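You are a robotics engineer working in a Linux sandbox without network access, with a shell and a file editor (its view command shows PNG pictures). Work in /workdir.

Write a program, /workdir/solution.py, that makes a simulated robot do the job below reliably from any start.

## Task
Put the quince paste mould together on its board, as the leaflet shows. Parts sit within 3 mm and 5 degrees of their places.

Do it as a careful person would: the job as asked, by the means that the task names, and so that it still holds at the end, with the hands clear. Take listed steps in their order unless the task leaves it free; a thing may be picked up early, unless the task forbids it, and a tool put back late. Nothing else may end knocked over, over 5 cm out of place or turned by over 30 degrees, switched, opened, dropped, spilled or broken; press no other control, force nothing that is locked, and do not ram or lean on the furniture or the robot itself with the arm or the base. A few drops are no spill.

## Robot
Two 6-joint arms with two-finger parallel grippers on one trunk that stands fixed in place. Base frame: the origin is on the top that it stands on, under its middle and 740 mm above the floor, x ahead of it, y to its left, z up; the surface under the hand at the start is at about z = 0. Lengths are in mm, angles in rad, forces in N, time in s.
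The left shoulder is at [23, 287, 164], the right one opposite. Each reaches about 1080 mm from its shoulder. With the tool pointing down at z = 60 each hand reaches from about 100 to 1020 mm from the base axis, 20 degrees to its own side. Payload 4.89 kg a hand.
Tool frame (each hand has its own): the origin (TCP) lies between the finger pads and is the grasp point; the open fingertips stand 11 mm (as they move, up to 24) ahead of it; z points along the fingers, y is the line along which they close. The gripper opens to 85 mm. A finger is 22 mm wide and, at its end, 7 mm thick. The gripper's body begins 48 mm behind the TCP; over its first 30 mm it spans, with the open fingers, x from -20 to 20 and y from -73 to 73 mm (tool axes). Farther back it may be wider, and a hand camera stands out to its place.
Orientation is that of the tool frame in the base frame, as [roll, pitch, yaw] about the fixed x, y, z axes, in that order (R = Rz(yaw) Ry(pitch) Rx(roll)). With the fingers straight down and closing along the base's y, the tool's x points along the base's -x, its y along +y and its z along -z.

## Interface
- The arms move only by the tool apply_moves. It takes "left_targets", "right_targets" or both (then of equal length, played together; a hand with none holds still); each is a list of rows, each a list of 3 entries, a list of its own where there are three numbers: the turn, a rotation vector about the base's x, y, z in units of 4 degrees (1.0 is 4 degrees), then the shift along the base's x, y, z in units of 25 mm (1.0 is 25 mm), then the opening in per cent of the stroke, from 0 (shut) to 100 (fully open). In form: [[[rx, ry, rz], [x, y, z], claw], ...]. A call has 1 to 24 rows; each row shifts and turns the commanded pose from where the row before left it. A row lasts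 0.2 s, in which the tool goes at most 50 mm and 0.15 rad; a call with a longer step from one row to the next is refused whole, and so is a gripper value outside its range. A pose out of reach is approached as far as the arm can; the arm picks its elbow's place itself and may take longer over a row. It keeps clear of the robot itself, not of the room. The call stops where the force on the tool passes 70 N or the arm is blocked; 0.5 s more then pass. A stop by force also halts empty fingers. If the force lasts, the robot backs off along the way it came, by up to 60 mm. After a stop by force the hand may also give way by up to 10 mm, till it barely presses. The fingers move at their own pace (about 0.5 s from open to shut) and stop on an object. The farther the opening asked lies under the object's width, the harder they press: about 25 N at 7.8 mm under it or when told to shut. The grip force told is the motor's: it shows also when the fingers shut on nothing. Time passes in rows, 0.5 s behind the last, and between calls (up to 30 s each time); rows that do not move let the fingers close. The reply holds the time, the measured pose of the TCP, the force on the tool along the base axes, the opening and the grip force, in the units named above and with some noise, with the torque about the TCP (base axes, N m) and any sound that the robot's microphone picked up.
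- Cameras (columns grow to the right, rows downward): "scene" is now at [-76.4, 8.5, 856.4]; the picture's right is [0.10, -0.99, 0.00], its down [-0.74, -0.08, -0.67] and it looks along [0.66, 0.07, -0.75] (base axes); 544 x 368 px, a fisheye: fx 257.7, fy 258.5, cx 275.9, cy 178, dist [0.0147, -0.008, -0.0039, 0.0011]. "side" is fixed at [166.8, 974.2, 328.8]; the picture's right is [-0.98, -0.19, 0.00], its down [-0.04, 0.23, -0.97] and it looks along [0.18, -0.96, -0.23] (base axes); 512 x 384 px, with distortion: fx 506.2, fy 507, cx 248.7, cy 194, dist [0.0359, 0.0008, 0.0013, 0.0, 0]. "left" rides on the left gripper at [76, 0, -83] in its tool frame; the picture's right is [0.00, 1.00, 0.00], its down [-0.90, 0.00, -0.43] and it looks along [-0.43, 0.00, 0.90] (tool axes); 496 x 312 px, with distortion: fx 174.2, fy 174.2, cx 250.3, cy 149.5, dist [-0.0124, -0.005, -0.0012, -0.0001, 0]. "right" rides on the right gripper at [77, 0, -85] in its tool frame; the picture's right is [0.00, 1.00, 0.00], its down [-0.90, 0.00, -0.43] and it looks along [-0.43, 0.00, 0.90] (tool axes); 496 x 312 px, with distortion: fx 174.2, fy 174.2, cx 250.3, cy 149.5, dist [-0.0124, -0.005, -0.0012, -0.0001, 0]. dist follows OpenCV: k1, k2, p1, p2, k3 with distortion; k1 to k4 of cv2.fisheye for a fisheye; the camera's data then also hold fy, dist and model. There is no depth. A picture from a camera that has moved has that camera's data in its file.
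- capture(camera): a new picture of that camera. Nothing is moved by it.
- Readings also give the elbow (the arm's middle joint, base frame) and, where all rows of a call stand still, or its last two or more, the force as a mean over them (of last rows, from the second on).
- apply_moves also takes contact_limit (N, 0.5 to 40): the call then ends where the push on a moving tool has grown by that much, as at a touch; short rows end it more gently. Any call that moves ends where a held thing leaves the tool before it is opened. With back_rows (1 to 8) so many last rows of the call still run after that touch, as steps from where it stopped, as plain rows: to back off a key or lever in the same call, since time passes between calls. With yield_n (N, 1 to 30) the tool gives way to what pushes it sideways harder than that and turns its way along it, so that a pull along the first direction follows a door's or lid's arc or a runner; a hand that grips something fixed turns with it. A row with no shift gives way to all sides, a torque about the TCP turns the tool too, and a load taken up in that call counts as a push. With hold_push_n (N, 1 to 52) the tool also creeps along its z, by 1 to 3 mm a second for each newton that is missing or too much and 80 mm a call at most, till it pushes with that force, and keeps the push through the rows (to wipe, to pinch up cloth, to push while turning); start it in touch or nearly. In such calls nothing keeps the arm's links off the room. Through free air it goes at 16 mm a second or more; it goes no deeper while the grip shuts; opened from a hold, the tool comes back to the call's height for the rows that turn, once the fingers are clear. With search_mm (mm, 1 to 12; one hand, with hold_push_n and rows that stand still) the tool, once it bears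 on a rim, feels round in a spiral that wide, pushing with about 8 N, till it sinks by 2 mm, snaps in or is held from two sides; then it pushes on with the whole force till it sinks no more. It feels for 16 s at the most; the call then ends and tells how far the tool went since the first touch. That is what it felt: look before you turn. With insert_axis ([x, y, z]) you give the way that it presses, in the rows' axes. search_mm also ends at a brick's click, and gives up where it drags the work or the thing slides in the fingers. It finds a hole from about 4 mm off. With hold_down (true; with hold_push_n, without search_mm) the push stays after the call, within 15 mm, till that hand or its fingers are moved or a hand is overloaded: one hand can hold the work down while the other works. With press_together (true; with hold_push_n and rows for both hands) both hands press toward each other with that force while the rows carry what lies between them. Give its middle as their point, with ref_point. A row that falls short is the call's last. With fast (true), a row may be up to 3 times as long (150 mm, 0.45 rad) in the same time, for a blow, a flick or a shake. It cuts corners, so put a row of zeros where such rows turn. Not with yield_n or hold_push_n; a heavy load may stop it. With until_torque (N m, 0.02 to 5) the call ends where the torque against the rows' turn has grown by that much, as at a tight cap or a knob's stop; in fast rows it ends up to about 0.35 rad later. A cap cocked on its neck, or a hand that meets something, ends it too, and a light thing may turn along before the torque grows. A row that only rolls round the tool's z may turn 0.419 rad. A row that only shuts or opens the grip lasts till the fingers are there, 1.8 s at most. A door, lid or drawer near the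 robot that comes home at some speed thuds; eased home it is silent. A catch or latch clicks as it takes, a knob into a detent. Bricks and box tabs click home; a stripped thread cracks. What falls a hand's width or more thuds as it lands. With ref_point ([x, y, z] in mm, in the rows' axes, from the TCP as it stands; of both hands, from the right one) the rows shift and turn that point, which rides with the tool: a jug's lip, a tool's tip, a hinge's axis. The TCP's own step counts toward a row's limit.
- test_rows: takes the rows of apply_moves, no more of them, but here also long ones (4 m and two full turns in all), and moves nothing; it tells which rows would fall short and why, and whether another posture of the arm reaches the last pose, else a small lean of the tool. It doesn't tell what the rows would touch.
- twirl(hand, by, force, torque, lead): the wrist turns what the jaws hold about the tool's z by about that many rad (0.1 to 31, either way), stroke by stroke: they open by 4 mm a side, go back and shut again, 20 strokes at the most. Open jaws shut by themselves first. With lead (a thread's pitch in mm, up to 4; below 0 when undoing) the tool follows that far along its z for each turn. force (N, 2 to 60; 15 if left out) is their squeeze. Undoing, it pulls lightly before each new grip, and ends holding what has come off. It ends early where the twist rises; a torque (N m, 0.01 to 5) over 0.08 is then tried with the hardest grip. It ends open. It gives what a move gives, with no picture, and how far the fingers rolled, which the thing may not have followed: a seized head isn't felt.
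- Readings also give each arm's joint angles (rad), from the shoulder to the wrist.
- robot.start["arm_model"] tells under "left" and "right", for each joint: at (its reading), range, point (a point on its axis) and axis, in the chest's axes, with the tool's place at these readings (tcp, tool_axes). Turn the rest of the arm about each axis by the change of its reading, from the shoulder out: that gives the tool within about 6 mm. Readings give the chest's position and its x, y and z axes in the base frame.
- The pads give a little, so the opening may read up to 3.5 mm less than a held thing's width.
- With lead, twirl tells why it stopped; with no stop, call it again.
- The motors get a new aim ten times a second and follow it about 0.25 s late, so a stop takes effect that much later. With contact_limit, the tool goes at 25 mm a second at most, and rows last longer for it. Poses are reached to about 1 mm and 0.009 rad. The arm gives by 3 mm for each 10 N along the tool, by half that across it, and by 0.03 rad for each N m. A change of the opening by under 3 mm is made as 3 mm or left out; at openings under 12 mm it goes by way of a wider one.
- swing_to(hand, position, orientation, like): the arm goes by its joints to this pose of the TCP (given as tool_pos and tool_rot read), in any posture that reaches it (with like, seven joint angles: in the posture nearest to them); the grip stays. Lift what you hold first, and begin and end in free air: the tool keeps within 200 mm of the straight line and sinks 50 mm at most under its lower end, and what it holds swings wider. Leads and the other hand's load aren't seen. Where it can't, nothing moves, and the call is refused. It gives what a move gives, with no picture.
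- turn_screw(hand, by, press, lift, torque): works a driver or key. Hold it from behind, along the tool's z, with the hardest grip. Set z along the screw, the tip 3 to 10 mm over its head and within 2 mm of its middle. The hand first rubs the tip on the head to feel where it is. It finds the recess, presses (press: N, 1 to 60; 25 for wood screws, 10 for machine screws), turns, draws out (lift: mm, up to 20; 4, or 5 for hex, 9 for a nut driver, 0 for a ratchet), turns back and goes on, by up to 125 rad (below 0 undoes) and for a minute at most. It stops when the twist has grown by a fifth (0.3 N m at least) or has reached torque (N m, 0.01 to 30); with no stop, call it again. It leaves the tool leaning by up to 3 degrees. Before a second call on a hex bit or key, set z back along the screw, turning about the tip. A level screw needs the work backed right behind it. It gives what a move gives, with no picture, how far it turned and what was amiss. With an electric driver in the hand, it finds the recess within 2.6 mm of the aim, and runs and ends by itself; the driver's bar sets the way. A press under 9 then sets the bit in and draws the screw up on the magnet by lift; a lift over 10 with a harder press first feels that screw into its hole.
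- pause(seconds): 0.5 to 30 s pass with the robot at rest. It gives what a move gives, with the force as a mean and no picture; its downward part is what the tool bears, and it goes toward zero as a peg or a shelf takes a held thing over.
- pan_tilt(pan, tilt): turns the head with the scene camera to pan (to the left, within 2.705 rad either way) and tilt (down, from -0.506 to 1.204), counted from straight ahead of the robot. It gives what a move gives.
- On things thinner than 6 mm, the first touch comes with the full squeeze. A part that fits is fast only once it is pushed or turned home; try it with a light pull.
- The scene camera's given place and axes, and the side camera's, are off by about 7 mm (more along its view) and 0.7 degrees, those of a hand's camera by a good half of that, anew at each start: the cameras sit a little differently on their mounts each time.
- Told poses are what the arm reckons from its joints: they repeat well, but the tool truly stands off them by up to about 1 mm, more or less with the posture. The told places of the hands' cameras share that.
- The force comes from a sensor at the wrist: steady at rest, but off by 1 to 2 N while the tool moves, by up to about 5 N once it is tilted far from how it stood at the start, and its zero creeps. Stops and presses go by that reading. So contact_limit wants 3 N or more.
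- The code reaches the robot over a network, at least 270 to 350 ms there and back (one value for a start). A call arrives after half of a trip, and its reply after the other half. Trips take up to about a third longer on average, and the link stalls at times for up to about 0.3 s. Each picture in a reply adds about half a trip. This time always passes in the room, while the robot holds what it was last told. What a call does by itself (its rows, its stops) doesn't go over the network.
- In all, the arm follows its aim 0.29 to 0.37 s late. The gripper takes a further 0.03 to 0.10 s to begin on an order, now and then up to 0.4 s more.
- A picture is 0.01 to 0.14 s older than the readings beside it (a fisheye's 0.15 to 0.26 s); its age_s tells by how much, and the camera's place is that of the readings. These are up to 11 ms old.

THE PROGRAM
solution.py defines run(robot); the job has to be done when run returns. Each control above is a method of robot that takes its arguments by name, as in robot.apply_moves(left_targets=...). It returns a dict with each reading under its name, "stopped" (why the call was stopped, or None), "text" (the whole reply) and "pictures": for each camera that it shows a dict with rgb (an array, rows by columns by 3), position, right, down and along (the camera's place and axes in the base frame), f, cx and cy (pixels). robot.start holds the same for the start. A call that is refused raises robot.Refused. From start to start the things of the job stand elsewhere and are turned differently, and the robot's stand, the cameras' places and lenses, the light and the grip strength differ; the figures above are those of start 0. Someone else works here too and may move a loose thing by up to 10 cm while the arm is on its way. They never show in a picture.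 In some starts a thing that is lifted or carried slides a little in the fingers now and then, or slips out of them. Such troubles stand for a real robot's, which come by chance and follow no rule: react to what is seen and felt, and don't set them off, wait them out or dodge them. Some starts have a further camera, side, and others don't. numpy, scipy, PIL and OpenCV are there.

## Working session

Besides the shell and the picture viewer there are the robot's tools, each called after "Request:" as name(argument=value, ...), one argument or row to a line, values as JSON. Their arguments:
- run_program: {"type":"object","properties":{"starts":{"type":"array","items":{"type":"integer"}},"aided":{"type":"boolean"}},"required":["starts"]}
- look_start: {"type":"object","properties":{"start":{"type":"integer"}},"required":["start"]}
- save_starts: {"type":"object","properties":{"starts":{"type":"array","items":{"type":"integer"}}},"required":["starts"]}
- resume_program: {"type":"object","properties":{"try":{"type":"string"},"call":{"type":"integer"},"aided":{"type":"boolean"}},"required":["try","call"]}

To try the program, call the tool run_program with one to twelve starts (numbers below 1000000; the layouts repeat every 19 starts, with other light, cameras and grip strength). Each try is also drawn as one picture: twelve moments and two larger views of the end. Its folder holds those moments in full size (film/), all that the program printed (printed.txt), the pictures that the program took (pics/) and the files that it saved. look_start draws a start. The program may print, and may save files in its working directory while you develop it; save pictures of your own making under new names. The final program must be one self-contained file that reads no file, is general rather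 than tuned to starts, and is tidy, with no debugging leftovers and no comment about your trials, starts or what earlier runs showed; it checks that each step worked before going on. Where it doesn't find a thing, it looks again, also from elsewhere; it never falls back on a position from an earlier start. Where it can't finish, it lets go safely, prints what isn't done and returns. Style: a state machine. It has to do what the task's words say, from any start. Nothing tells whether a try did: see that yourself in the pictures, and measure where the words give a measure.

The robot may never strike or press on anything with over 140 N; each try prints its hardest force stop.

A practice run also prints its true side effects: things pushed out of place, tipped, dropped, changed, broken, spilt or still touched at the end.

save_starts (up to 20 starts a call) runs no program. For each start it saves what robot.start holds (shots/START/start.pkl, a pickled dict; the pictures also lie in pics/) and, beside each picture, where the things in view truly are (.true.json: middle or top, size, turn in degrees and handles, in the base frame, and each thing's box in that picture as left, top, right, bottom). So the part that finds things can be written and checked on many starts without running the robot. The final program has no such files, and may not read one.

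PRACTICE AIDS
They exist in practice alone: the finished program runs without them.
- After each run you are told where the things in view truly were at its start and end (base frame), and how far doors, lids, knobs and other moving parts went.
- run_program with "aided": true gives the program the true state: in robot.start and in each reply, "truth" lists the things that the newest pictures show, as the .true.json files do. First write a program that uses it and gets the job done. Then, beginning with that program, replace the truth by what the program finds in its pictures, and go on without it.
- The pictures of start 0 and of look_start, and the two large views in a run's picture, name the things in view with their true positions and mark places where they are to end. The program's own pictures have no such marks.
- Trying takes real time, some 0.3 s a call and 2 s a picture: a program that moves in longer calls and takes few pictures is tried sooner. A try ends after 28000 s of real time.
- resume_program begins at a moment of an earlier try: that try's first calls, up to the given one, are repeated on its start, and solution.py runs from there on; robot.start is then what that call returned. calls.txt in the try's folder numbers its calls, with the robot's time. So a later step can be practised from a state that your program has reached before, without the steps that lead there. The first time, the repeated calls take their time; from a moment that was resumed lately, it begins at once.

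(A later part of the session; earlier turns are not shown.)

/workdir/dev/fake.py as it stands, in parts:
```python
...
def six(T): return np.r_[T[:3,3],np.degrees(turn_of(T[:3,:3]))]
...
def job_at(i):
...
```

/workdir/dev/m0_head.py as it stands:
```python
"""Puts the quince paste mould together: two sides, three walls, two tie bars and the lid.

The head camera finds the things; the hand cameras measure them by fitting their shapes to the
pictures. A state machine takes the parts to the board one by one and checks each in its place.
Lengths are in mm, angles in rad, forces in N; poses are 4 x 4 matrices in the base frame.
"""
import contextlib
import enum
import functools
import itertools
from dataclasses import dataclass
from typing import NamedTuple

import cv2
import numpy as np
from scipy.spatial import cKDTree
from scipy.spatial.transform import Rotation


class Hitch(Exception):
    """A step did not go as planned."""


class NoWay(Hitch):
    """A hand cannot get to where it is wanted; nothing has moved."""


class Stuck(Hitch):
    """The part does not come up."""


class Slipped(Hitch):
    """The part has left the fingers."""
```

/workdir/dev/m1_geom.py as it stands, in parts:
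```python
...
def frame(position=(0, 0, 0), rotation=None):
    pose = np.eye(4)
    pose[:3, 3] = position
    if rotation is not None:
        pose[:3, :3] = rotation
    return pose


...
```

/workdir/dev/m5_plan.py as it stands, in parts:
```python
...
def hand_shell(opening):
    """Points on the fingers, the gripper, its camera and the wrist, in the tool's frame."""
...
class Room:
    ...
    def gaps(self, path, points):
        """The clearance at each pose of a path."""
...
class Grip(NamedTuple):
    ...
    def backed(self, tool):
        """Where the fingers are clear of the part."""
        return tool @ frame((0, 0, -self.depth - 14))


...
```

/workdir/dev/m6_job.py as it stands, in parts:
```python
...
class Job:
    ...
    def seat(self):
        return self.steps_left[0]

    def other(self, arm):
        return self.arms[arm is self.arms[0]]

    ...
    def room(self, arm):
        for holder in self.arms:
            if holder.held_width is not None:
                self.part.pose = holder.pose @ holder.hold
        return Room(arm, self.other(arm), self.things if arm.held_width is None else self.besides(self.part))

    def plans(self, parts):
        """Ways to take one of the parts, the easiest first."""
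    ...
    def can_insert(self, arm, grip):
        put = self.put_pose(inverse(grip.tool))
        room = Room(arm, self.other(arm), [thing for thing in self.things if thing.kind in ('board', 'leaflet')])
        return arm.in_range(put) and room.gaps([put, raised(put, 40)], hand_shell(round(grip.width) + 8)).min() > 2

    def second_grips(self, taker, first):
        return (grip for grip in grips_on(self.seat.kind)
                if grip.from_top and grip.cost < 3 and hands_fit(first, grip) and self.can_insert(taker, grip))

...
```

```bash
cd /workdir/dev; cat m3_vision.py; cat caps.py t18.py
```

```text
# ---------------------------------------------------------------- seeing

def finger_tips(opening):
    """How far the fingertips stand ahead of the TCP."""
    return np.sqrt(57.15 ** 2 - (opening / 2 - 5.1) ** 2) - 32.7


def nudged(pose, step):
    """A pose shifted and turned by six numbers in its own axes."""
    return pose @ frame(step[:3], turn(step[3:]))


# For each material: mean, spread and correlations of log(R/G), log(B/G) and log(G) over the table's.
COLOURS = [((0.015, -0.010, 0.00), (0.052, 0.044, 0.22), (-0.48, 0.10, -0.36)),
           ((0.541, -0.726, -0.11), (0.074, 0.082, 0.44), (-0.69, -0.64, 0.44)),
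           ((0.773, -0.632, -0.56), (0.087, 0.106, 0.42), (-0.68, -0.52, 0.45)),
           ((0.600, -0.404, -0.97), (0.080, 0.087, 0.40), (-0.70, -0.10, -0.29)),
           ((0.294, -0.345, 0.53), (0.040, 0.040, 0.25), (-0.10, 0.00, -0.08))]


def match_materials(rgb, usable):
    """How well each pixel fits each material, from 0 to 1."""
    logs = np.log(cv2.GaussianBlur(rgb, (0, 0), 0.7) + 6)
    blue = usable & (logs[..., 2] > np.maximum(logs[..., 0] + 0.25, logs[..., 1])) & (rgb[..., 2] > 44)
    if blue.sum() < 200:
        raise Hitch('the picture shows no table')
    features = (logs - np.median(logs[blue], axis=0)) @ [[1, 0, 0], [-1, -1, 1], [0, 1, 0]]
    glare = (rgb[..., 0] > 245) & (rgb[..., 1] > 205) & (features[..., 1] < -0.5)
    features[glare] = COLOURS[PALE][0]
    densities = []
    for mean, spread, (a, b, c) in COLOURS:
        covariance = np.array([[1, a, b], [a, 1, c], [b, c, 1]]) * np.outer(spread, spread)
        distance = ((features - mean) @ inverse(covariance) * (features - mean)).sum(-1)
        densities.append(np.exp(-distance / 2) / np.sqrt(np.linalg.det(covariance)))
    chances = np.dstack(densities + [np.full(usable.shape, 0.5)])
    chances /= chances.sum(-1, keepdims=True)
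    chances[..., [RED, DARK]] += 0.5 * chances[..., [DARK, RED]]
    return chances.astype(np.float32)


class View:
    """A picture with its camera."""

    def __init__(self, picture, mount=np.eye(4), tool=None, opening=None):
        self.rgb = picture['rgb'].astype(np.float32)
        self.lens = {key: picture.get(key) for key in ('f', 'fy', 'cx', 'cy', 'dist', 'model')}
        axes = np.array([picture['right'], picture['down'], picture['along']]).T
        self.told = frame(picture['position'], Rotation.from_matrix(axes).as_matrix())
        self.pose = self.told @ mount
        self.open = np.pad(np.ones(np.array(self.rgb.shape[:2]) - 6, np.uint8), 3)
        if tool is not None:
            self.mask_hand(tool, opening)
        self.matches = match_materials(self.rgb, self.open > 0)

    @property
    def eye(self):
        return self.pose[:3, 3]

    def project(self, points, pose=None):
        pose = self.pose if pose is None else pose
        local = (points - pose[:3, 3]) @ pose[:3, :3]
        depth = np.maximum(local[..., 2], 1.0)
        x, y = local[..., 0] / depth, local[..., 1] / depth
        lens, r2 = self.lens, x * x + y * y
        if lens['model'] == 'fisheye':
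            radius = np.sqrt(r2) + 1e-9
            angle = np.arctan(radius)
            scale = angle * np.polyval([*lens['dist'][::-1], 1], angle ** 2) / radius
            x, y = x * scale, y * scale
        else:
            k1, k2, p1, p2, k3 = lens['dist']
            scale = np.polyval([k3, k2, k1, 1], np.minimum(r2, 3.5))
            x, y = (x * scale + 2 * p1 * x * y + p2 * (r2 + 2 * x * x),
                    y * scale + 2 * p2 * x * y + p1 * (r2 + 2 * y * y))
        return np.stack([lens['f'] * x + lens['cx'], lens['fy'] * y + lens['cy']], -1) - 0.5

    def paint(self, canvas, corners, value, margin=0):
        """Fills the outline of a convex body."""
        outline = cv2.convexHull(np.clip(self.project(corners) * 8, -1e5, 1e5).astype(np.int32))
        cv2.fillConvexPoly(canvas, outline, value, shift=3)
        if margin:
            cv2.polylines(canvas, [outline], True, value, 2 * margin, shift=3)

    def mask_hand(self, tool, opening):
        half, tips = opening / 2, finger_tips(opening)
        pieces = [(11, [(half, tips), (half + 7, tips), (half + 13, tips - 7), (half + 13, tips - 40), (half, tips - 40)]),
                  (19, [(half + 2, tips - 41), (half + 13, tips - 41), (18, -72), (5, -72)]),
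                  (14, [(half + 8, tips - 42), (half + 33, tips - 46), (72, tips - 85), (30, -72)]),
                  (12, [(0, -49), (28, -49), (42, -75), (0, -75)])]
        for (depth, outline), sign in itertools.product(pieces, (1, -1)):
            corners = np.array([(x, sign * y, z) for y, z in outline for x in (-depth, depth)])
            self.paint(self.open, apply(tool, corners), 0, margin=3)

    @staticmethod
    def sample(image, pixels, method=cv2.INTER_LINEAR):
        flat = pixels.reshape(len(pixels), -1, 2).astype(np.float32)
        return cv2.remap(image, flat, None, method).reshape(pixels.shape[:-1] + image.shape[2:])

    def shows(self, points, things):
        """Which of the points are in the picture, hidden neither by the hand nor by the things."""
        shown = self.sample(self.open, self.project(points), cv2.INTER_NEAREST) > 0
        for thing in things:
            into = inverse(thing.pose)
            shown[shown] = ~thing.shape.blocks(apply(into, points[shown]), apply(into, self.eye))
        return shown

    def render(self, things, table=None):
        """What material each pixel should show, and how far away."""
        cells = np.vstack([apply(thing.pose, thing.shape.cells) for thing in things] + [np.empty((0, 4, 3))])
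        materials = np.concatenate([thing.shape.materials for thing in things] + [[TABLE, OTHER]])
        depths = np.linalg.norm(cells.mean(1) - self.eye, axis=1)
        outlines = np.clip(self.project(cells) * 8, -1e5, 1e5).astype(np.int32)
        index = np.full(self.open.shape, -1, np.int32)
        if table is not None:
            self.paint(index, table[self.faces(table)], -2)
        order = np.argsort(-depths)
        for cell in order[self.faces(cells[order]).all(1)]:
            cv2.fillConvexPoly(index, outlines[cell], int(cell), shift=3)
        return materials[index], np.r_[depths, np.inf, np.inf][index]

    def faces(self, points):
        return (points - self.eye) @ self.pose[:3, 2] > 15

    def matches_of(self, materials):
        return np.take_along_axis(self.matches, materials[..., None], -1)[..., 0]

    def outline(self, thing, others):
        """The thing's visible edges: points in its own frame, normals in the picture, weights, materials."""
        edges = thing.shape.edges
        corner, along, a, b, rounding = np.split(edges[:, :13], (3, 6, 9, 12), axis=1)
        ray = apply(inverse(thing.pose), self.eye) - corner
        across = np.cross(along, ray)
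        across /= np.linalg.norm(across, axis=1, keepdims=True)
        facing = np.stack([(a * ray).sum(1), (b * ray).sum(1)]) / np.linalg.norm(ray, axis=1)
        rim = (facing.max(0) > 0) & (facing.min(0) < 0.02)
        crease = facing.min(0) > 0.2
        across *= np.sign((across * (a + b)).sum(1, keepdims=True))
        points = corner + rounding * (np.where(rim[:, None], across, (a + b) / np.sqrt(2)) - a - b)
        ahead = self.project(apply(thing.pose, points + along)) - self.project(apply(thing.pose, points))
        out = self.project(apply(thing.pose, points + across)) - self.project(apply(thing.pose, points))
        normals = ahead[:, ::-1] * (1, -1)
        stretch = np.linalg.norm(ahead, axis=1) + 1e-9
        normals *= (np.sign((normals * out).sum(1)) / stretch)[:, None]
        weights = np.minimum(stretch * edges[:, 13] / 3, 1) * np.where(rim, 1, 0.1)
        keep = (rim | crease) & self.shows(apply(thing.pose, corner + 0.3 * (a + b)), [thing, *others])
        return points[keep], normals[keep], weights[keep], edges[keep, 14].astype(int)

    def find_edges(self, pixels, normals, reach):
        """The nearest strong edge along each normal: its offset in pixels and its strength."""
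        offsets = np.arange(-reach - 1.5, reach + 1.6, 0.5)
        tangents = normals[:, ::-1] * (1, -1)
        grid = (pixels[:, None, None] + offsets[:, None, None] * normals[:, None, None]
                + np.array([-1.5, 0, 1.5])[:, None] * tangents[:, None, None])
        profile = self.sample(self.rgb, grid, cv2.INTER_CUBIC).mean(2)
        slope = np.linalg.norm(profile[:, 3:] - profile[:, :-3], axis=-1)
        places = offsets[:-3] + 0.75
        left, middle, right = slope[:, :-2], slope[:, 1:-1], slope[:, 2:]
        merit = middle * ((middle >= left) & (middle > right)) * np.exp(-(places[1:-1] / reach) ** 2)
        rows, best = np.arange(len(pixels)), merit.argmax(1)
        left, middle, right = left[rows, best], middle[rows, best], right[rows, best]
        offset = places[1:-1][best] + 0.25 * (right - left) / np.maximum(2 * middle - left - right, 1e-6)
        brightness = np.linalg.norm(profile[rows, best + 2], axis=-1) + 30
        return offset, np.where(merit[rows, best] > 0, middle / brightness, 0)

    def find_borders(self, pixels, normals, reach, materials, things):
        """The same for edges that should have another material beyond them: coarser, but surer."""
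        offsets, rows = np.arange(-reach - 2, reach + 2.1), np.arange(len(pixels))
        grid = pixels[:, None] + offsets[:, None] * normals[:, None]
        beyond = self.sample(self.render(things)[0].astype(np.uint8), pixels + 2 * normals, cv2.INTER_NEAREST)
        profile = self.sample(self.matches, grid)[rows, :, materials] - 0.35
        sums = np.cumsum(profile * self.sample(self.open, grid, cv2.INTER_NEAREST), axis=1)
        best = sums.argmax(1)
        step = sums[rows, best] - np.maximum(sums[rows, np.maximum(best - 3, 0)], sums[:, -1])
        return offsets[best] + 0.5, step / 3 * (beyond != materials)


# How many pixels away an edge is looked for, round by round.
NEAR = (4, 3, 2, 1.5)
FAR = (14, 9, 6, 3, 2, 1.5)


def align(thing, views, others, spread, reaches, pivot=None, mount_spread=(0,) * 6):
    """Moves a thing, and with mount_spread the camera on its mount, till its edges lie on those
    in the pictures. Spreads tell how far the pose may be off along and about the pivot's axes."""
    pivot = frame(thing.middle) if pivot is None else pivot
    spread = np.concatenate([spread, mount_spread])
    free = np.flatnonzero(spread)
    start, cameras = inverse(pivot) @ thing.pose, [view.pose for view in views]
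    state = np.zeros(12)

    def pixels_of(view, camera, points, state):
        return view.project(apply(nudged(pivot, state[:6]) @ start, points), nudged(camera, state[6:]))

    for reach in reaches:
        slopes, offsets, strengths = [], [], []
        for view, camera in zip(views, cameras):
            points, normals, weights, materials = view.outline(thing, others)
            if len(points):
                pixels = pixels_of(view, camera, points, state)
                offset, strength = (view.find_edges(pixels, normals, reach) if reach < 5 else
                                    view.find_borders(pixels, normals, reach, materials, [thing, *others]))
                moved = [pixels_of(view, camera, points, state + 1e-3 * spread * (np.arange(12) == k)) for k in free]
                slopes.append(((np.array(moved) - pixels) * normals).sum(-1).T * 1e3)
                offsets.append(offset)
                strengths.append(np.clip(strength / 0.25, 0, 1) ** 2 * weights)
        if not slopes:
            return
        slopes, offsets, strengths = np.vstack(slopes), np.concatenate(offsets), np.concatenate(strengths)
        step = np.zeros(len(free))
        for scale in (reach, reach / 2, reach / 3, reach / 4):
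            weights = strengths / (1 + ((offsets - slopes @ step) / scale) ** 2)
            step = np.linalg.solve(slopes.T @ (slopes * weights[:, None]) + np.eye(len(free)),
                                   slopes.T @ (weights * offsets) - state[free] / spread[free])
        state[free] += step * spread[free]
        thing.pose = nudged(pivot, state[:6]) @ start
        for view, camera in zip(views, cameras):
            view.pose = nudged(camera, state[6:])


class Clues:
    """What the known things leave unexplained in a picture."""

    def __init__(self, view, known, table):
        self.view, self.known = view, known
        self.materials, self.depths = view.render(known, table)
        explained = np.zeros(view.open.shape, np.float32)
        for material in np.unique(self.materials):
            region = cv2.dilate((self.materials == material).astype(np.uint8), np.ones((3, 3)))
            explained = np.maximum(explained, region * (1 if material >= PAPER else view.matches[..., material]))
        self.gains = (view.matches - np.maximum(explained, 0.3)[..., None]) * view.open[..., None]

    def gain_at(self, points, materials):
        """How much better the picture is explained with these materials at these points."""
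        view = self.view
        columns, rows = np.moveaxis(view.project(points) + 0.5, -1, 0)
        rows = np.clip(rows, 0, view.open.shape[0] - 1).astype(int)
        columns = np.clip(columns, 0, view.open.shape[1] - 1).astype(int)
        in_front = np.linalg.norm(points - view.eye, axis=-1) < self.depths[rows, columns] + 10
        return self.gains[rows, columns, materials] * in_front

    def score(self, shape, poses):
        rotations, shifts = poses[:, :3, :3], poses[:, :3, 3]
        eyes = np.einsum('nij,ni->nj', rotations, self.view.eye - shifts)
        facing = eyes @ shape.normals.T - (shape.centres * shape.normals).sum(1)
        pose, cell = np.nonzero(facing > 0)
        points = np.einsum('nij,nj->ni', rotations[pose], shape.centres[cell]) + shifts[pose]
        sizes = shape.areas[cell] * facing[pose, cell] / np.linalg.norm(points - self.view.eye, axis=1)
        return np.bincount(pose, sizes * self.gain_at(points, shape.materials[cell]), len(poses))

    def tally(self, thing):
        """Pixels that the thing explains, pixels that it changes, outline found, outline in view."""
        view = self.view
        materials, depths = view.render([thing])
        changed = ((depths < self.depths + 3) & (materials != self.materials) & (self.materials < PAPER)
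                   & (view.open > 0))
        gained = (view.matches_of(materials) - view.matches_of(self.materials))[changed].sum()
        points, normals, weights, _ = view.outline(thing, self.known)
        if not len(points):
            return gained, changed.sum(), 0, 0
        offsets, strengths = view.find_edges(view.project(apply(thing.pose, points)), normals, 2)
        hits = np.clip(strengths / 0.05 - 0.5, 0, 1) * np.exp(-(offsets / 1.2) ** 4)
        return gained, changed.sum(), 3 * weights @ hits, 3 * weights.sum()


class Support(NamedTuple):
    """How far colours and edges bear a pose out, each up to 1, and both together in pixels."""
    colours: float
    edges: float
    merit: float
    extent: float

    @property
    def total(self):
        return self.colours + self.edges

    @property
    def good(self):
        return self.extent > 50 and self.total > 1

    @property
    def sure(self):
        return self.extent > 50 and self.total > 1.55


class Search:
    """Looks for one thing in some pictures, with the other things taken as known."""

    def __init__(self, thing, views, known, table):
        self.thing, self.views, self.known = thing, views, known
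        self.clues = [Clues(view, known, table) for view in views]
        self.random = np.random.default_rng(0)

    def support(self):
        middle = self.thing.middle[None]
        if self.thing.kind in PARTS and any(other.distance(middle)[0] < 1 for other in self.known):
            return Support(0, 0, -np.inf, np.inf)
        gained, changed, found, length = np.sum([clue.tally(self.thing) for clue in self.clues], axis=0)
        return Support((gained + 20) / (changed + 50), found / (length + 10), gained + 6 * (found - length / 2), length)

    def score(self, poses):
        return sum(clue.score(self.thing.shape, poses) for clue in self.clues)

    def posed(self, middles, rotations):
        poses = np.tile(np.eye(4), (len(middles), 1, 1))
        poses[:, :3, :3], poses[:, :3, 3] = rotations, middles - rotations @ self.thing.shape.middle
        return poses

    def seeds(self, points, rotation, count=1200):
        """Poses, turned at random about the upright, at those points that look like the thing."""
        promise = sum(np.max([clue.gain_at(points, material) for material in set(self.thing.shape.materials)],
                             axis=0) for clue in self.clues)
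        weights = np.maximum(promise, 0) ** 2 + 1e-6
        yaws = self.random.uniform(-np.pi, np.pi, (count, 1))
        return self.posed(self.random.choice(points, count, p=weights / weights.sum()),
                          turn(yaws * (0, 0, 1)) @ rotation)

    def climb(self, poses, spread, budget=500):
        """Improves the best of the poses by random steps that get smaller; returns a few, best first."""
        scores = self.score(poses)
        for scale in np.geomspace(1, 0.08, 10):
            poses = poses[np.argsort(-scores)[:max(int(budget * scale / 6), 4)]]
            brood = budget // len(poses)
            parents = np.repeat(poses, brood, axis=0)
            steps = self.random.normal(size=(len(parents), 6)) * spread * scale
            steps[::brood] = 0
            middles = parents[:, :3, :3] @ self.thing.shape.middle + parents[:, :3, 3]
            children = self.posed(middles + steps[:, :3], turn(steps[:, 3:]) @ parents[:, :3, :3])
            scores = self.score(children).reshape(-1, brood)
            poses = children[np.arange(len(poses)) * brood + scores.argmax(1)]
            scores = scores.max(1)
        return poses[np.argsort(-scores)]

    def sweep(self, spots):
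        """The likeliest pose of the thing, standing as it does, among spots on the table."""
        seeds = self.seeds(spots + (0, 0, self.thing.middle[2]), self.thing.pose[:3, :3])
        return self.climb(seeds, (14, 14, 0, 0, 0, 0.25))[0]

    def settle(self, poses, spread, reaches=NEAR, pivot=None):
        """Aligns the thing from each of the poses and leaves it at the best; returns its support."""
        results = []
        for self.thing.pose in poses:
            align(self.thing, self.views, self.known, spread, reaches, pivot)
            results.append((self.support(), self.thing.pose))
        support, self.thing.pose = max(results, key=lambda result: result[0].merit)
        return support

    def anywhere_near(self, spots):
        """Finds a part however it lies: on one of its faces on the table, or on other things."""
        shape, poses = self.thing.shape, []
        for rotation in rests_of(self.thing.kind):
            height = np.abs(rotation[2]) @ shape.size / 2
            poses.append(self.climb(self.seeds(spots + (0, 0, height), rotation), (14, 14, 0, 0, 0, 0.25))[0])
        points = np.vstack([spots + (0, 0, z) for z in range(5, 140, 10)])
        for rotation in rests_of(self.thing.kind):
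            poses += list(self.climb(self.seeds(points, rotation, 2500), (10, 10, 10, 0.3, 0.3, 0.3), 1000)[:2])
        return poses


def rests_of(kind):
    """Upright, on a face and on an end."""
    rests = [np.eye(3), turn([np.pi / 2, 0, 0]), turn([0, np.pi / 2, 0])]
    return rests[:dict(lid=1, wall=3).get(kind, 2)]


def levelled(thing):
    """The pose of a thing that seems to rest flat, set exactly level."""
    up = thing.pose[2, :3]
    axis = np.abs(up).argmax()
    tilt = np.cross(thing.pose[:3, axis] * np.sign(up[axis]), (0, 0, 1))
    if np.linalg.norm(tilt) > 0.02:
        return thing.pose
    pivot = frame(thing.middle)
    pose = pivot @ frame(rotation=turn(tilt)) @ inverse(pivot) @ thing.pose
    bottom = apply(pose, thing.shape.corners)[:, 2].min()
    return raised(pose, -bottom) if bottom < 3 else pose


def find_table(view):
    """Spots all over the table top."""
    grid = np.mgrid[-400:1100:10.0, -900:900:10.0, 0:1].reshape(3, 150, 180).transpose(1, 2, 0)
    blue = view.sample(view.matches[..., TABLE] * view.open, view.project(grid)) > 0.5
    xs, ys = np.flatnonzero(blue.sum(1) > 30), np.flatnonzero(blue.sum(0) > 30)
    if not len(xs) or not len(ys):
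        raise Hitch('the table is not in view')
    return grid[xs[0]:xs[-1] + 1, ys[0]:ys[-1] + 1].reshape(-1, 3)
import sys,pickle,glob,cv2,numpy as np
def caps(run): 
    for f in sorted(glob.glob(f'/workdir/runs/{run}/cap*.pkl')):
        c=pickle.load(open(f,'rb')); c['id']=run+':'+f[-7:-4]; yield c
def cap(i):
    run,n=i.split(':'); c=pickle.load(open(f'/workdir/runs/{run}/cap{int(n):03d}.pkl','rb')); c['id']=i; return c
def sheet(ims,cols,out='/workdir/v/a.png'):
    h=max(i.shape[0] for i in ims);w=max(i.shape[1] for i in ims); rows=(len(ims)+cols-1)//cols
    W=np.zeros((rows*h,cols*w,3),np.uint8)
    for k,i in enumerate(ims): W[k//cols*h:k//cols*h+i.shape[0],k%cols*w:k%cols*w+i.shape[1]]=i
    cv2.imwrite(out,W)
def label(im,t): cv2.putText(im,t,(5,15),0,0.5,(0,255,255),1); return im
def show(c,sc=1):
    im=c['rgb'][:,:,::-1]
    if c['cam']!='scene': im=im[::-1,::-1]
    return label(cv2.resize(np.ascontiguousarray(im),None,fx=sc,fy=sc,interpolation=cv2.INTER_CUBIC),c['id']+' '+c['tag'])
if __name__=='__main__':
    if len(sys.argv)==2:
        print(' | '.join(c['id'][-3:]+' '+c['tag'] for c in caps(sys.argv[1])))
    else: sheet([show(cap(i),float(sys.argv[1])) for i in sys.argv[3:]],int(sys.argv[2]))
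from vt import *
cs=[cap(i) for i in sys.argv[1:]]; things=rthings(cs[-1])
sheet([draw(rview(c),things,2) for c in cs],2)
```

```bash
cd /workdir/runs; grep -n -E "HITCH|DROP|HAND_OVER|plan|lowered|cap " 021_start52/log.txt | tail -70 | cut -c1-220
```

```text
364:942   cap 82 left
365:946   cap 83 left
366:950   cap 84 left
376:981   plan right 14.2 top False w 8.0 [-33.4   0.   30.5 127.3   0.  127.3] tilt 41 lean 0
379:991   cap 85 right
380:995   cap 86 right
386:1012 HITCH Hitch('no hand can take the wall') ['inspect:1087', '_b:1571', 'best_plan:1410']
390:1034   cap 87 right
391:1036   cap 88 right
392:1041   cap 89 right
393:1044   cap 90 right
394:1054   cap 91 right
402:1083   plan left 15.1 top False w 8.0 [ 12.    0.    6.6   0.    0.  180. ] tilt 49 lean 0
404:1090   cap 92 left
405:1095   cap 93 left
412:1110 HITCH Hitch('no hand can take the wall') ['inspect:1087', '_b:1571', 'best_plan:1410']
416:1122   cap 94 left
417:1125   cap 95 left
418:1129   cap 96 left
419:1133   cap 97 left
420:1137   cap 98 left
430:1167   plan right 15.7 top False w 8.0 [-33.4   0.   30.5   0.   90.    0. ] tilt 41 lean 0
433:1177   cap 99 right
434:1182   cap 100 right
439:1198 HITCH Hitch('no hand can take the wall') ['inspect:1087', '_b:1571', 'best_plan:1410']
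443:1220   cap 101 right
444:1222   cap 102 right
445:1226   cap 103 right
446:1230   cap 104 right
447:1239   cap 105 right
455:1268   plan left 16.6 top False w 8.0 [-12.    0.    6.6   0.    0.    0. ] tilt 49 lean 0
457:1276   cap 106 left
458:1280   cap 107 left
464:1295 HITCH Hitch('no hand can take the wall') ['inspect:1087', '_b:1571', 'best_plan:1410']
468:1307   cap 108 left
469:1310   cap 109 left
470:1314   cap 110 left
471:1318   cap 111 left
472:1322   cap 112 left
482:1352   plan right 17.8 top False w 8.0 [-33.4   0.   18.5 127.3   0.  127.3] tilt 41 lean 0
485:1362   cap 113 right
486:1367   cap 114 right
492:1382 HITCH Hitch('no hand can take the wall') ['inspect:1087', '_b:1571', 'best_plan:1410']
496:1400   cap 115 right
497:1403   cap 116 right
498:1407   cap 117 right
499:1410   cap 118 right
500:1420   cap 119 right
508:1449   plan left 18.1 top False w 8.0 [-12.    0.    6.6   0.    0.  180. ] tilt 49 lean 0
510:1456   cap 120 left
511:1461   cap 121 left
519:1475 HITCH Hitch('no hand can take the wall') ['inspect:1087', '_b:1571', 'best_plan:1410']
522:1488   cap 122 left
523:1491   cap 123 left
524:1495   cap 124 left
525:1498   cap 125 left
526:1503   cap 126 left
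536:1532   plan right 19.3 top False w 8.0 [ 33.4   0.   18.5  -0.  -90.   -0. ] tilt 41 lean 0
539:1542   cap 127 right
540:1546   cap 128 right
546:1563 HITCH Hitch('no hand can take the wall') ['inspect:1087', '_b:1571', 'best_plan:1410']
549:1577   cap 129 right
550:1580   cap 130 right
551:1584   cap 131 right
552:1588   cap 132 right
553:1597   cap 133 right
561:1627   plan left 19.6 top False w 8.0 [12.   0.   6.6  0.   0.   0. ] tilt 49 lean 0
563:1634   cap 134 left
564:1639   cap 135 left
577:1654 HITCH Hitch('no hand can take the wall') ['inspect:1087', '_b:1571', 'best_plan:1410']
```

```bash
cd /workdir/dev; cat > t22.py <<'E'
from fake import *
import collections
j=job_at(sys.argv[1]); print([(t.kind,six(t.pose)) for t in j.things]); part=j.part or [t for t in j.things if t.kind==j.seat.kind][0]
cnt=collections.Counter(); best={}
for plan in j.plans([part]):
    arm,grip,tool=plan.arm,plan.grip,plan.tool
    way_in=[grip.backed(tool), tool @ frame((0, 0, -grip.depth / 2)), tool]
    g=j.room(arm).gaps(way_in,hand_shell(grip.opening)).min()
    k=(arm.name,grip.from_top,grip.width); best[k]=max(best.get(k,-99),g)
    if g<2: cnt[k,'gap']+=1; continue
    if not (j.can_insert(arm, grip) if grip.from_top else any(j.second_grips(j.other(arm), grip))): cnt[k,'insert']+=1; continue
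    cnt[k,'ok']+=1
print(cnt); print(best)
E
python3 t22.py 021_start52:86; grep -n -E "HITCH|DROP|HAND_OVER|plan|lowered|cap |move|bar n" ../runs/021_start54/log.txt | grep -A40 -m1 "lowered bar" | cut -c1-220
```

```text
[('leaflet', array([538.3, -49.3,   4. , -23.5,  23.4, -87.5])), ('board', array([312.5,   1.3,   0. ,   0. ,   0. ,  89.8])), ('long_rack', array([350. , 311. ,   0. ,   0. ,   0. ,  97.7])), ('lid', array([535.9, 304.1,   0. ,   0. ,   0. ,  71.9])), ('short_rack', array([ 262.3, -245. ,    0. ,    0. ,    0. ,   34. ])), ('bar', array([ 450.3, -103.8,    0. ,   -0. ,   -0. , -107.8])), ('bar', array([ 446.5, -294.1,    0. ,    0. ,    0. ,  -47.7])), ('wall', array([339.8,  57.1,  81.4,  -6.8, -48.9, -20.2]))]
Counter({(('left', False, np.float64(8.0)), 'gap'): 406, (('right', False, np.float64(8.0)), 'insert'): 362, (('right', False, np.float64(8.0)), 'ok'): 354, (('right', True, np.float64(8.0)), 'ok'): 168, (('left', True, np.float64(8.0)), 'gap'): 138, (('left', False, np.float64(8.0)), 'ok'): 118, (('right', True, np.float64(8.0)), 'insert'): 116, (('left', True, np.float64(8.0)), 'insert'): 94, (('right', True, np.float64(8.0)), 'gap'): 76, (('right', False, np.float64(8.0)), 'gap'): 76, (('right', False, np.float64(61.0)), 'gap'): 32, (('left', False, np.float64(61.0)), 'gap'): 32, (('left', False, np.float64(61.0)), 'ok'): 8, (('left', True, np.float64(8.0)), 'ok'): 4, (('right', False, np.float64(61.0)), 'insert'): 4, (('right', False, np.float64(61.0)), 'ok'): 4})
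{('right', True, np.float64(8.0)): np.float64(6.999999999999972), ('left', True, np.float64(8.0)): np.float64(6.999999999999972), ('right', False, np.float64(8.0)): np.float64(6.999999999999972), ('left', False, np.float64(8.0)): np.float64(6.999999999999972), ('right', False, np.float64(61.0)): np.float64(4.3386343818479025), ('left', False, np.float64(61.0)): np.float64(4.3386343818479025)}
289:756   lowered bar True [-0.4 -0.9  4.5] slid 0.5
291:762   cap 81 left
292:765   cap 82 left
295:765   bar n=1 v=2 c=0.64 e=0.93 m=3903 x=340 at [ 309.1 -111.1   92.2] d [-0.1 -0.2  5.3  0.3  6.  -0.2] err [-0.9  0.9 -0.8] tilt 7
297:771   cap 83 left
298:774   cap 84 left
299:783   cap 85 left
300:786   cap 86 left
301:790   cap 87 left
304:790   bar n=8 v=5 c=0.70 e=0.93 m=11100 x=858 at [ 309.  -111.    92.3] d [-0.3 -0.2  5.5  0.   6.3 -0.1] err [-1.   1.  -0.7] tilt 7
305:790   bar n=4 v=5 c=0.70 e=0.94 m=11118 x=863 at [ 309.  -111.    92.6] d [  -0.3   -0.     0.2   -1.     0.  -179.9] err [-1.   1.  -0.4] tilt 7
308:817 HITCH Hitch('no hand can take the bar') ['choose:1065', '_b:1571', 'best_plan:1410']
312:831   cap 88 left
313:833   cap 89 left
314:838   cap 90 left
315:841   cap 91 left
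316:845   cap 92 left
320:845   bar n=8 v=5 c=0.63 e=0.94 m=10256 x=895 at [ 309.  -111.2   93.1] d [ -0.6  -0.4   6.3  11.3  -0.2 179.5] err [-1.   0.8  0.1] tilt 7
321:845   bar n=4 v=5 c=0.63 e=0.94 m=10206 x=867 at [ 309.  -111.3   93. ] d [-0.   0.  -0.1  0.1  0.1 -0. ] err [-1.   0.7  0. ] tilt 7
324:875 HITCH Hitch('no hand can take the bar') ['choose:1065', '_b:1571', 'best_plan:1410']
328:889   cap 93 left
329:892   cap 94 left
330:896   cap 95 left
331:899   cap 96 left
332:903   cap 97 left
335:903   bar n=8 v=5 c=0.63 e=0.94 m=10414 x=920 at [ 309.1 -111.1   92.8] d [-0.6 -0.3  6.   0.1  7.2 -0.1] err [-0.9  0.9 -0.2] tilt 7
336:903   bar n=4 v=5 c=0.63 e=0.94 m=10411 x=920 at [ 309.1 -111.1   92.7] d [  -0.     0.    -0.1   -0.1    0.  -180. ] err [-0.9  0.9 -0.3] tilt 7
339:933 HITCH Hitch('no hand can take the bar') ['choose:1065', '_b:1571', 'best_plan:1410']
343:947   cap 98 left
344:950   cap 99 left
345:954   cap 100 left
346:957   cap 101 left
347:961   cap 102 left
350:961   bar n=8 v=5 c=0.63 e=0.94 m=10336 x=921 at [ 309.1 -111.1   93. ] d [ -0.5  -0.3   6.1  11.4  -0.1 179.6] err [-0.9  0.9 -0. ] tilt 7
351:961   bar n=4 v=5 c=0.63 e=0.94 m=10261 x=892 at [ 309.1 -111.1   92.9] d [-0.   0.  -0.1  0.   0.  -0. ] err [-0.9  0.9 -0.1] tilt 7
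354:992 HITCH Hitch('no hand can take the bar') ['choose:1065', '_b:1571', 'best_plan:1410']
358:1005   cap 103 left
359:1008   cap 104 left
360:1012   cap 105 left
361:1015   cap 106 left
362:1019   cap 107 left
```

```bash
cd /workdir/dev; python3 t22.py 021_start54:92; sed -n 262,310p ../runs/021_start54/log.txt | cut -c1-330; sed -n 376,388p ../runs/021_start52/log.txt | cut -c1-250; python3 t18.py 021_start54:88 021_start54:89 021_start54:90 021_start54:91
```

```text
[('leaflet', array([522.2, -38. ,   4. , -23.7,  23.2, -86.4])), ('board', array([307.6,   1.2,   0. ,  -0. ,  -0. , -90.3])), ('long_rack', array([311.2, 355.6,  -0. ,   0. ,   0. ,  80.6])), ('lid', array([501.6, 356.5,   0. ,   0. ,   0. , 151.4])), ('short_rack', array([ 188.9, -274.5,   -0. ,   -0. ,   -0. , -168.8])), ('bar', array([ 371.3, -248.3,    0. ,   -0. ,   -0. , -137.1]))]
Counter({(('right', True, np.float64(13.8)), 'insert'): 741, (('left', True, np.float64(13.8)), 'ok'): 654, (('left', True, np.float64(13.8)), 'insert'): 162, (('right', True, np.float64(13.8)), 'ok'): 75, (('right', False, np.float64(13.8)), 'gap'): 46, (('left', False, np.float64(13.8)), 'gap'): 46, (('right', True, np.float64(13.8)), 'gap'): 24, (('left', True, np.float64(13.8)), 'gap'): 24, (('right', False, np.float64(13.8)), 'ok'): 2, (('left', False, np.float64(13.8)), 'insert'): 2})
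{('right', True, np.float64(13.8)): np.float64(7.099999999999943), ('left', True, np.float64(13.8)): np.float64(7.099999999999943), ('right', False, np.float64(13.8)): np.float64(3.8614338341564745), ('left', False, np.float64(13.8)): np.float64(3.8614338341564745)}
678   move {'hold_push_n': 10, 'insert_axis': [0, 0, -1]} None [310.1  80.5  83.3] [-1.1, 0.0, 9.2] 8.0 
678   lowered wall True [ 0.1 -0.8  0.4] slid 0.4
681 CHECK
685   cap 75 left
688   cap 76 left
688   board n=1 v=2 c=0.90 e=0.84 m=38345 x=2666 at [309.7   1.1  45. ] d [ 0.  -0.3  0.   0.   0.  -0.1] 
688   wall n=1 v=2 c=0.80 e=0.89 m=646 x=92 at [308.9  80.9  58. ] d [-0.2 -0.2 -0.5  0.  -0.3  0.5] err [-1.1  0.9 -1. ] tilt 0
688 CHOOSE
688   plan left 1.4 top True w 13.8 [  0.    0.   44.4   0.  180.    0. ] tilt 0 lean 0
688 INSPECT
699   cap 77 left
708   cap 78 left
708   leaflet n=1 v=2 c=0.57 e=0.98 m=24273 x=430 at [596.6 -36.8 132.6] d [ 0.6  0.1  0.1 -0.  -0.   0. ] 
708   bar n=1 v=2 c=0.82 e=0.95 m=4179 x=348 at [ 429.3 -106.    21.6] d [ 0.1 -0.1  0.6  0.2 -0.1  0.2] err [-0.7  1.   0.6] tilt 0
708   plan left 1.4 top True w 13.8 [  0.    0.   44.4   0.  180.    0. ] tilt 0 lean 0
708 PICK
719   cap 79 left
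719   bar n=1 v=1 c=0.83 e=0.93 m=2669 x=161 at [ 429.1 -106.8   20.8] d [ 0.8  0.1 -0.2  0.2  0.3 -0.3] err [-0.9  0.2 -0.2] tilt 0
719   bar n=1 v=3 c=0.82 e=0.94 m=6741 x=508 at [ 429.4 -106.    21.4] d [-0.8  0.   0.6  0.  -0.3  0.1] err [-0.6  1.   0.4] tilt 0
728 INSERT
732   cap 80 left
732   bar n=1 v=1 c=0.71 e=0.86 m=2495 x=114 at [ 309.5 -110.6  132.5] d [-0.5  0.2 -0.5  0.   0.2  0.1] err [-0.5  0.4 -0.5] tilt 1
732   bar n=5 v=1 c=0.71 e=0.87 m=2490 x=110 at [ 309.6 -110.6  132. ] d [-0.4  0.1  2.   0.  -0.   0.1] err [-0.4  0.4 -1. ] tilt 1
732   board n=1 v=1 c=0.90 e=0.91 m=24713 x=954 at [309.7   1.1  45. ] d [-0.  -0.   0.   0.   0.  -0.1] 
737   move {'contact_limit': 10} stopped in row 7 (left hand): the force on the tool changed by as much as was asked; the commanded pose now lies on the row's line, as far along as the tool got [ 311.1 -111.3  118.7] [0.7, -0.4, 0.6] 14.0 
738   move {'hold_push_n': 10, 'insert_axis': [0, 0, -1]} None [ 311.  -111.4  117.9] [2.3, 0.6, 10.2] 14.0 
756   move {'hold_push_n': 12, 'insert_axis': [0, 0, -1], 'search_mm': 3} None [ 309.7 -111.2  115.4] [2.5, -8.4, 9.5] 14.0 clock: 755.5 left_tool_pos: [309.7, -111.2, 115.4] left_tool_rot: [-3.124, 0.011, 3.133] left_ft_force: [2.5, -8.4, 9.5] left_mean force: [1.3, -2.32, 8.64] left_moment: [-0.19, -0.06, -0.03] left_width: 14
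756   lowered bar True [-0.4 -0.9  4.5] slid 0.5
759 CHECK
762   cap 81 left
765   cap 82 left
765   board n=1 v=2 c=0.84 e=0.68 m=28210 x=2486 at [307.6   1.2  45. ] d [-0.2 -2.1  0.   0.   0.  -0.6] 
765   board n=1 v=2 c=0.84 e=0.68 m=28166 x=2489 at [307.6   1.2  45. ] d [-0.2 -2.  -0.   0.   0.  -0.5] 
765   bar n=1 v=2 c=0.64 e=0.93 m=3903 x=340 at [ 309.1 -111.1   92.2] d [-0.1 -0.2  5.3  0.3  6.  -0.2] err [-0.9  0.9 -0.8] tilt 7
765 SEARCH
771   cap 83 left
774   cap 84 left
783   cap 85 left
786   cap 86 left
790   cap 87 left
790   leaflet n=1 v=5 c=0.64 e=0.98 m=39003 x=535 at [596.8 -38.7 132.6] d [ 2.5  0.2  0.1 -0.   0.  -0. ] 
790   board n=1 v=5 c=0.77 e=0.72 m=66337 x=5605 at [307.9   1.   45. ] d [ 0.2  0.3  0.   0.   0.  -0.1] 
790   bar n=8 v=5 c=0.70 e=0.93 m=11100 x=858 at [ 309.  -111.    92.3] d [-0.3 -0.2  5.5  0.   6.3 -0.1] err [-1.   1.  -0.7] tilt 7
790   bar n=4 v=5 c=0.70 e=0.94 m=11118 x=863 at [ 309.  -111.    92.6] d [  -0.3   -0.     0.2   -1.     0.  -179.9] err [-1.   1.  -0.4] tilt 7
790   cpu 10.6
790 CHOOSE
817 HITCH Hitch('no hand can take the bar') ['choose:1065', '_b:1571', 'best_plan:1410']
817   cpu 5.3
817 BACK_OFF
981   plan right 14.2 top False w 8.0 [-33.4   0.   30.5 127.3   0.  127.3] tilt 41 lean 0
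981   cpu 6.2
981 INSPECT
991   cap 85 right
995   cap 86 right
995   leaflet n=1 v=2 c=0.65 e=0.91 m=17731 x=387 at [611.7 -49.9 132.6] d [ 0.4 -0.8 -0.4  0.   0.2 -0.3] 
995   bar n=1 v=2 c=0.86 e=0.60 m=2025 x=255 at [ 452.3 -104.1   21. ] d [-0.4  2.   0.   0.   0.  -3.8] err [-10.7   3.9  14. ] tilt 90
995   bar n=1 v=2 c=0.64 e=0.83 m=710 x=121 at [ 444.5 -295.    21. ] d [-0.7 -2.   0.   0.   0.  -0.7] err [-0.5 -1.   0. ] tilt 0
995   wall n=1 v=2 c=0.71 e=0.89 m=1050 x=269 at [318.1  65.2 101.4] d [-0.1  0.7  0.1 -0.1 -0.  -0.1] err [0.1 0.2 0.4] tilt 131
995   wall n=1 v=2 c=0.70 e=0.89 m=1043 x=269 at [318.1  65.2 101.8] d [ 0.1  0.6  0.4 -0.2  0.1 -0. ] err [0.1 0.2 0.8] tilt 131
1012 HITCH Hitch('no hand can take the wall') ['inspect:1087', '_b:1571', 'best_plan:1410']
1012   cpu 13.4
1012 BACK_OFF
```

View /workdir/v/a.png

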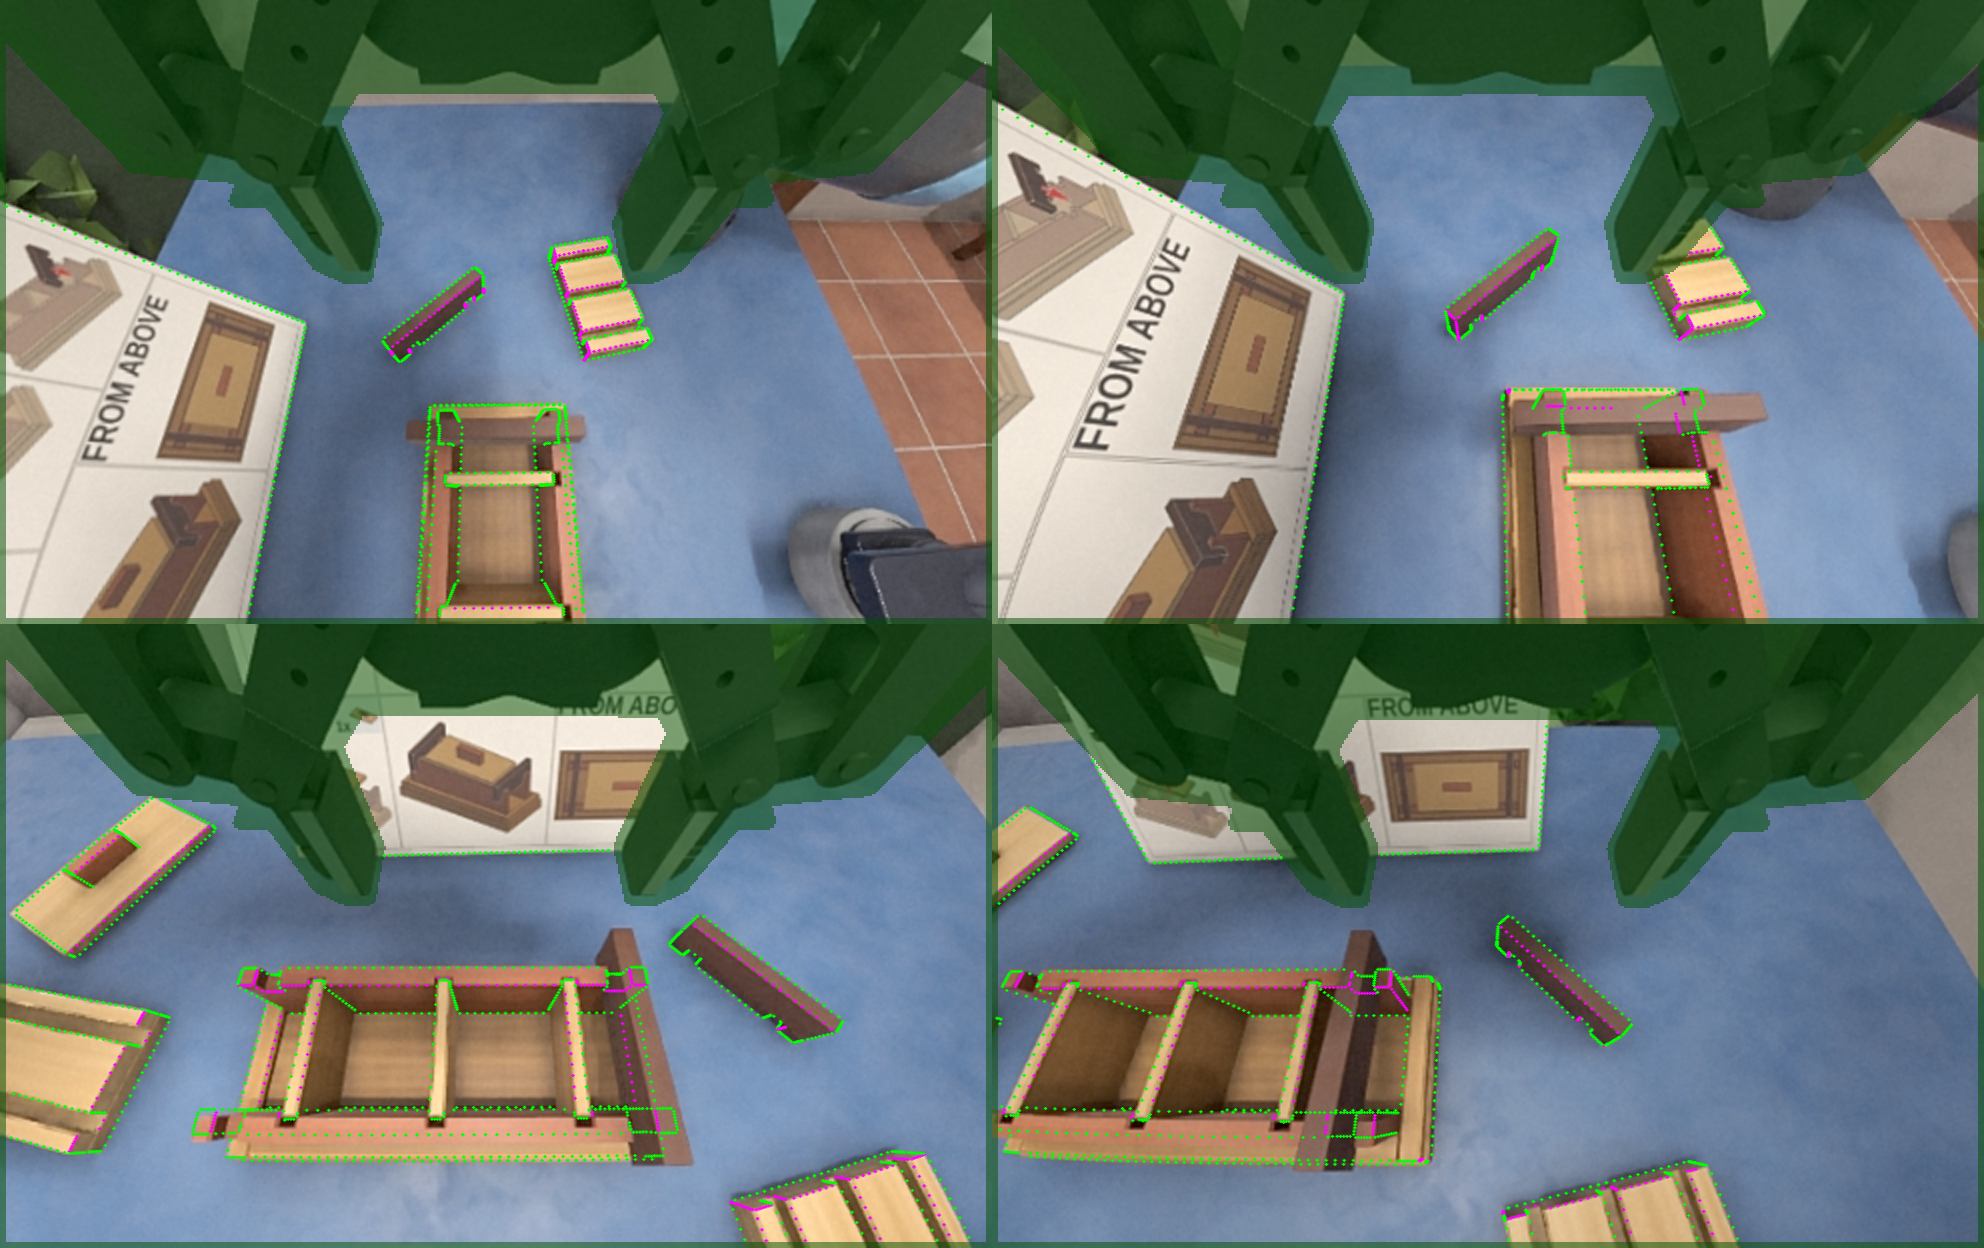

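```bash
cd /workdir/dev; python3 t18.py 021_start54:75 021_start54:76 021_start54:81 021_start54:80; grep -n "search_mm" ../runs/021_start54/log.txt | cut -c1-100; grep -n -E "lowered|DROP" ../runs/021_start54/log.txt; tail -30 ../runs/021_start54/printed.txt | head -3; ls ../runs/021_start54 | grep -v cap; cat vt.py
```

```text
288:756   move {'hold_push_n': 12, 'insert_axis': [0, 0, -1], 'search_mm': 3} None [ 309.7 -111.2  1
39:97   DROP side 20 23 [372.7  69.2 173.1]
87:261   lowered side True [-0.4  0.1 -0.4] slid 25.7
106:301   DROP side 12 23 [327.3 181.3 172.5]
134:370   DROP side 16 17 [268.5  -0.6 172.3]
161:439   DROP side 0 2 [272.1   6.6 162.9]
192:515   lowered side True [ 0.1 -0.2 -0.5] slid 0.4
215:562   lowered wall True [ 0.2 -0.4 -0.5] slid -0.2
239:625   lowered wall True [0.3 0.1 0.5] slid 0.2
263:678   lowered wall True [ 0.1 -0.8  0.4] slid 0.4
289:756   lowered bar True [-0.4 -0.9  4.5] slid 0.5
INSERT: the left hand has lost its part
INSERT: the right hand has lost its part
INSERT: the right hand has lost its part
calls.txt
film
film.png
log.txt
pics
printed.txt
solution.py
import sys,os,time
exec(''.join(open('/workdir/dev/'+f).read() for f in ('m0_head.py','m1_geom.py','m2_parts.py','m3_vision.py')),globals())
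from caps import *
NAMES={'mould side':'side','cross wall':'wall','dark tie bar':'bar','mould lid':'lid','mould board':'board','leaflet':'leaflet','long rack':'long_rack','short rack':'short_rack'}
def tool(c,h=None):
    h=h or c['cam']; return frame(c[h+'_tool_pos'],Rotation.from_euler('xyz',c[h+'_tool_rot']).as_matrix())
def view(c,mount=np.eye(4)):
    return View(c,mount,tool(c),c[c['cam']+'_width']) if c['cam'] in('left','right') else View(c,mount)
def truth(c):
    out=[]
    for x in c['truth']:
        if x['name'] in NAMES:
            p=upright(*x['centre'][:2],x['foot_top_z'][0],np.radians(x['yaw']))
            if x['name']=='leaflet': p=p@frame((0,-94,0))@LEAFLET_LEAN
            th=Thing(NAMES[x['name']],p); th.raw=x; out.append(th)
    return out
import json
LAY=json.load(open('/workdir/dev/layouts.json'))
def board_truth(run):
    n=int(run.split('start')[1])%19
    for t in LAY[str(n)]:
        if t[0]=='mould board': return upright(t[1],t[2],0,-np.pi/2)
    return {10:upright(260,50,0,-np.pi/2)}.get(n)
def draw(v,things,sc=2,others=(),flip=True,text='',mask=True,crop=None):
    im=cv2.resize(np.ascontiguousarray(v.rgb[:,:,::-1]).astype(np.uint8),None,fx=sc,fy=sc,interpolation=cv2.INTER_CUBIC)
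    im=(255*(im/255.)**.75).astype(np.uint8)
    if mask:
        m=cv2.resize(v.open,None,fx=sc,fy=sc,interpolation=cv2.INTER_NEAREST); im[(m==0)]=im[m==0]//2+np.uint8([0,40,0])
    for t in things:
        o=v.outline(t,[x for x in list(things)+list(others) if x is not t])
        if not len(o[0]): continue
        for p,r in zip((v.project(apply(t.pose,o[0]))+.5)*sc-.5,o[2]): cv2.circle(im,tuple(np.round(p*8).astype(int)),8,(0,255,0) if r>.11 else (255,0,255),-1,cv2.LINE_AA,3)
    if crop: im=im[crop[1]*sc:crop[3]*sc,crop[0]*sc:crop[2]*sc]
    if flip and v.rgb.shape[1]==496: im=im[::-1,::-1]
    return label(np.ascontiguousarray(im),text)
MS=(4,4,4,.008,.008,.008)
np.set_printoptions(precision=2,suppress=True,linewidth=170)
def six(T): return np.r_[T[:3,3],np.degrees(turn_of(T[:3,:3]))]
def rview(c): return view(c,c['mount'][c['cam']]) if c['cam']!='scene' else view(c)
def rthings(c): return [Thing(k,p,tuple(Seat(*x) for x in l)) for k,p,l,_ in c['things']]
def rpart(c): return [i for i,t in enumerate(c['things']) if t[3]]
def rtable(c): a,b=c['table']; return np.mgrid[a[0]:b[0]+1:10,a[1]:b[1]+1:10,0:1].reshape(3,-1).T
def zoom(v,th,others,half=45,sc=6,things=None):
    x,y=v.project(th.middle).astype(int); x=np.clip(x,half,v.rgb.shape[1]-half); y=np.clip(y,half,v.rgb.shape[0]-half)
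    return draw(v,things or [th],sc,others,crop=(x-half,y-half,x+half,y+half))
```

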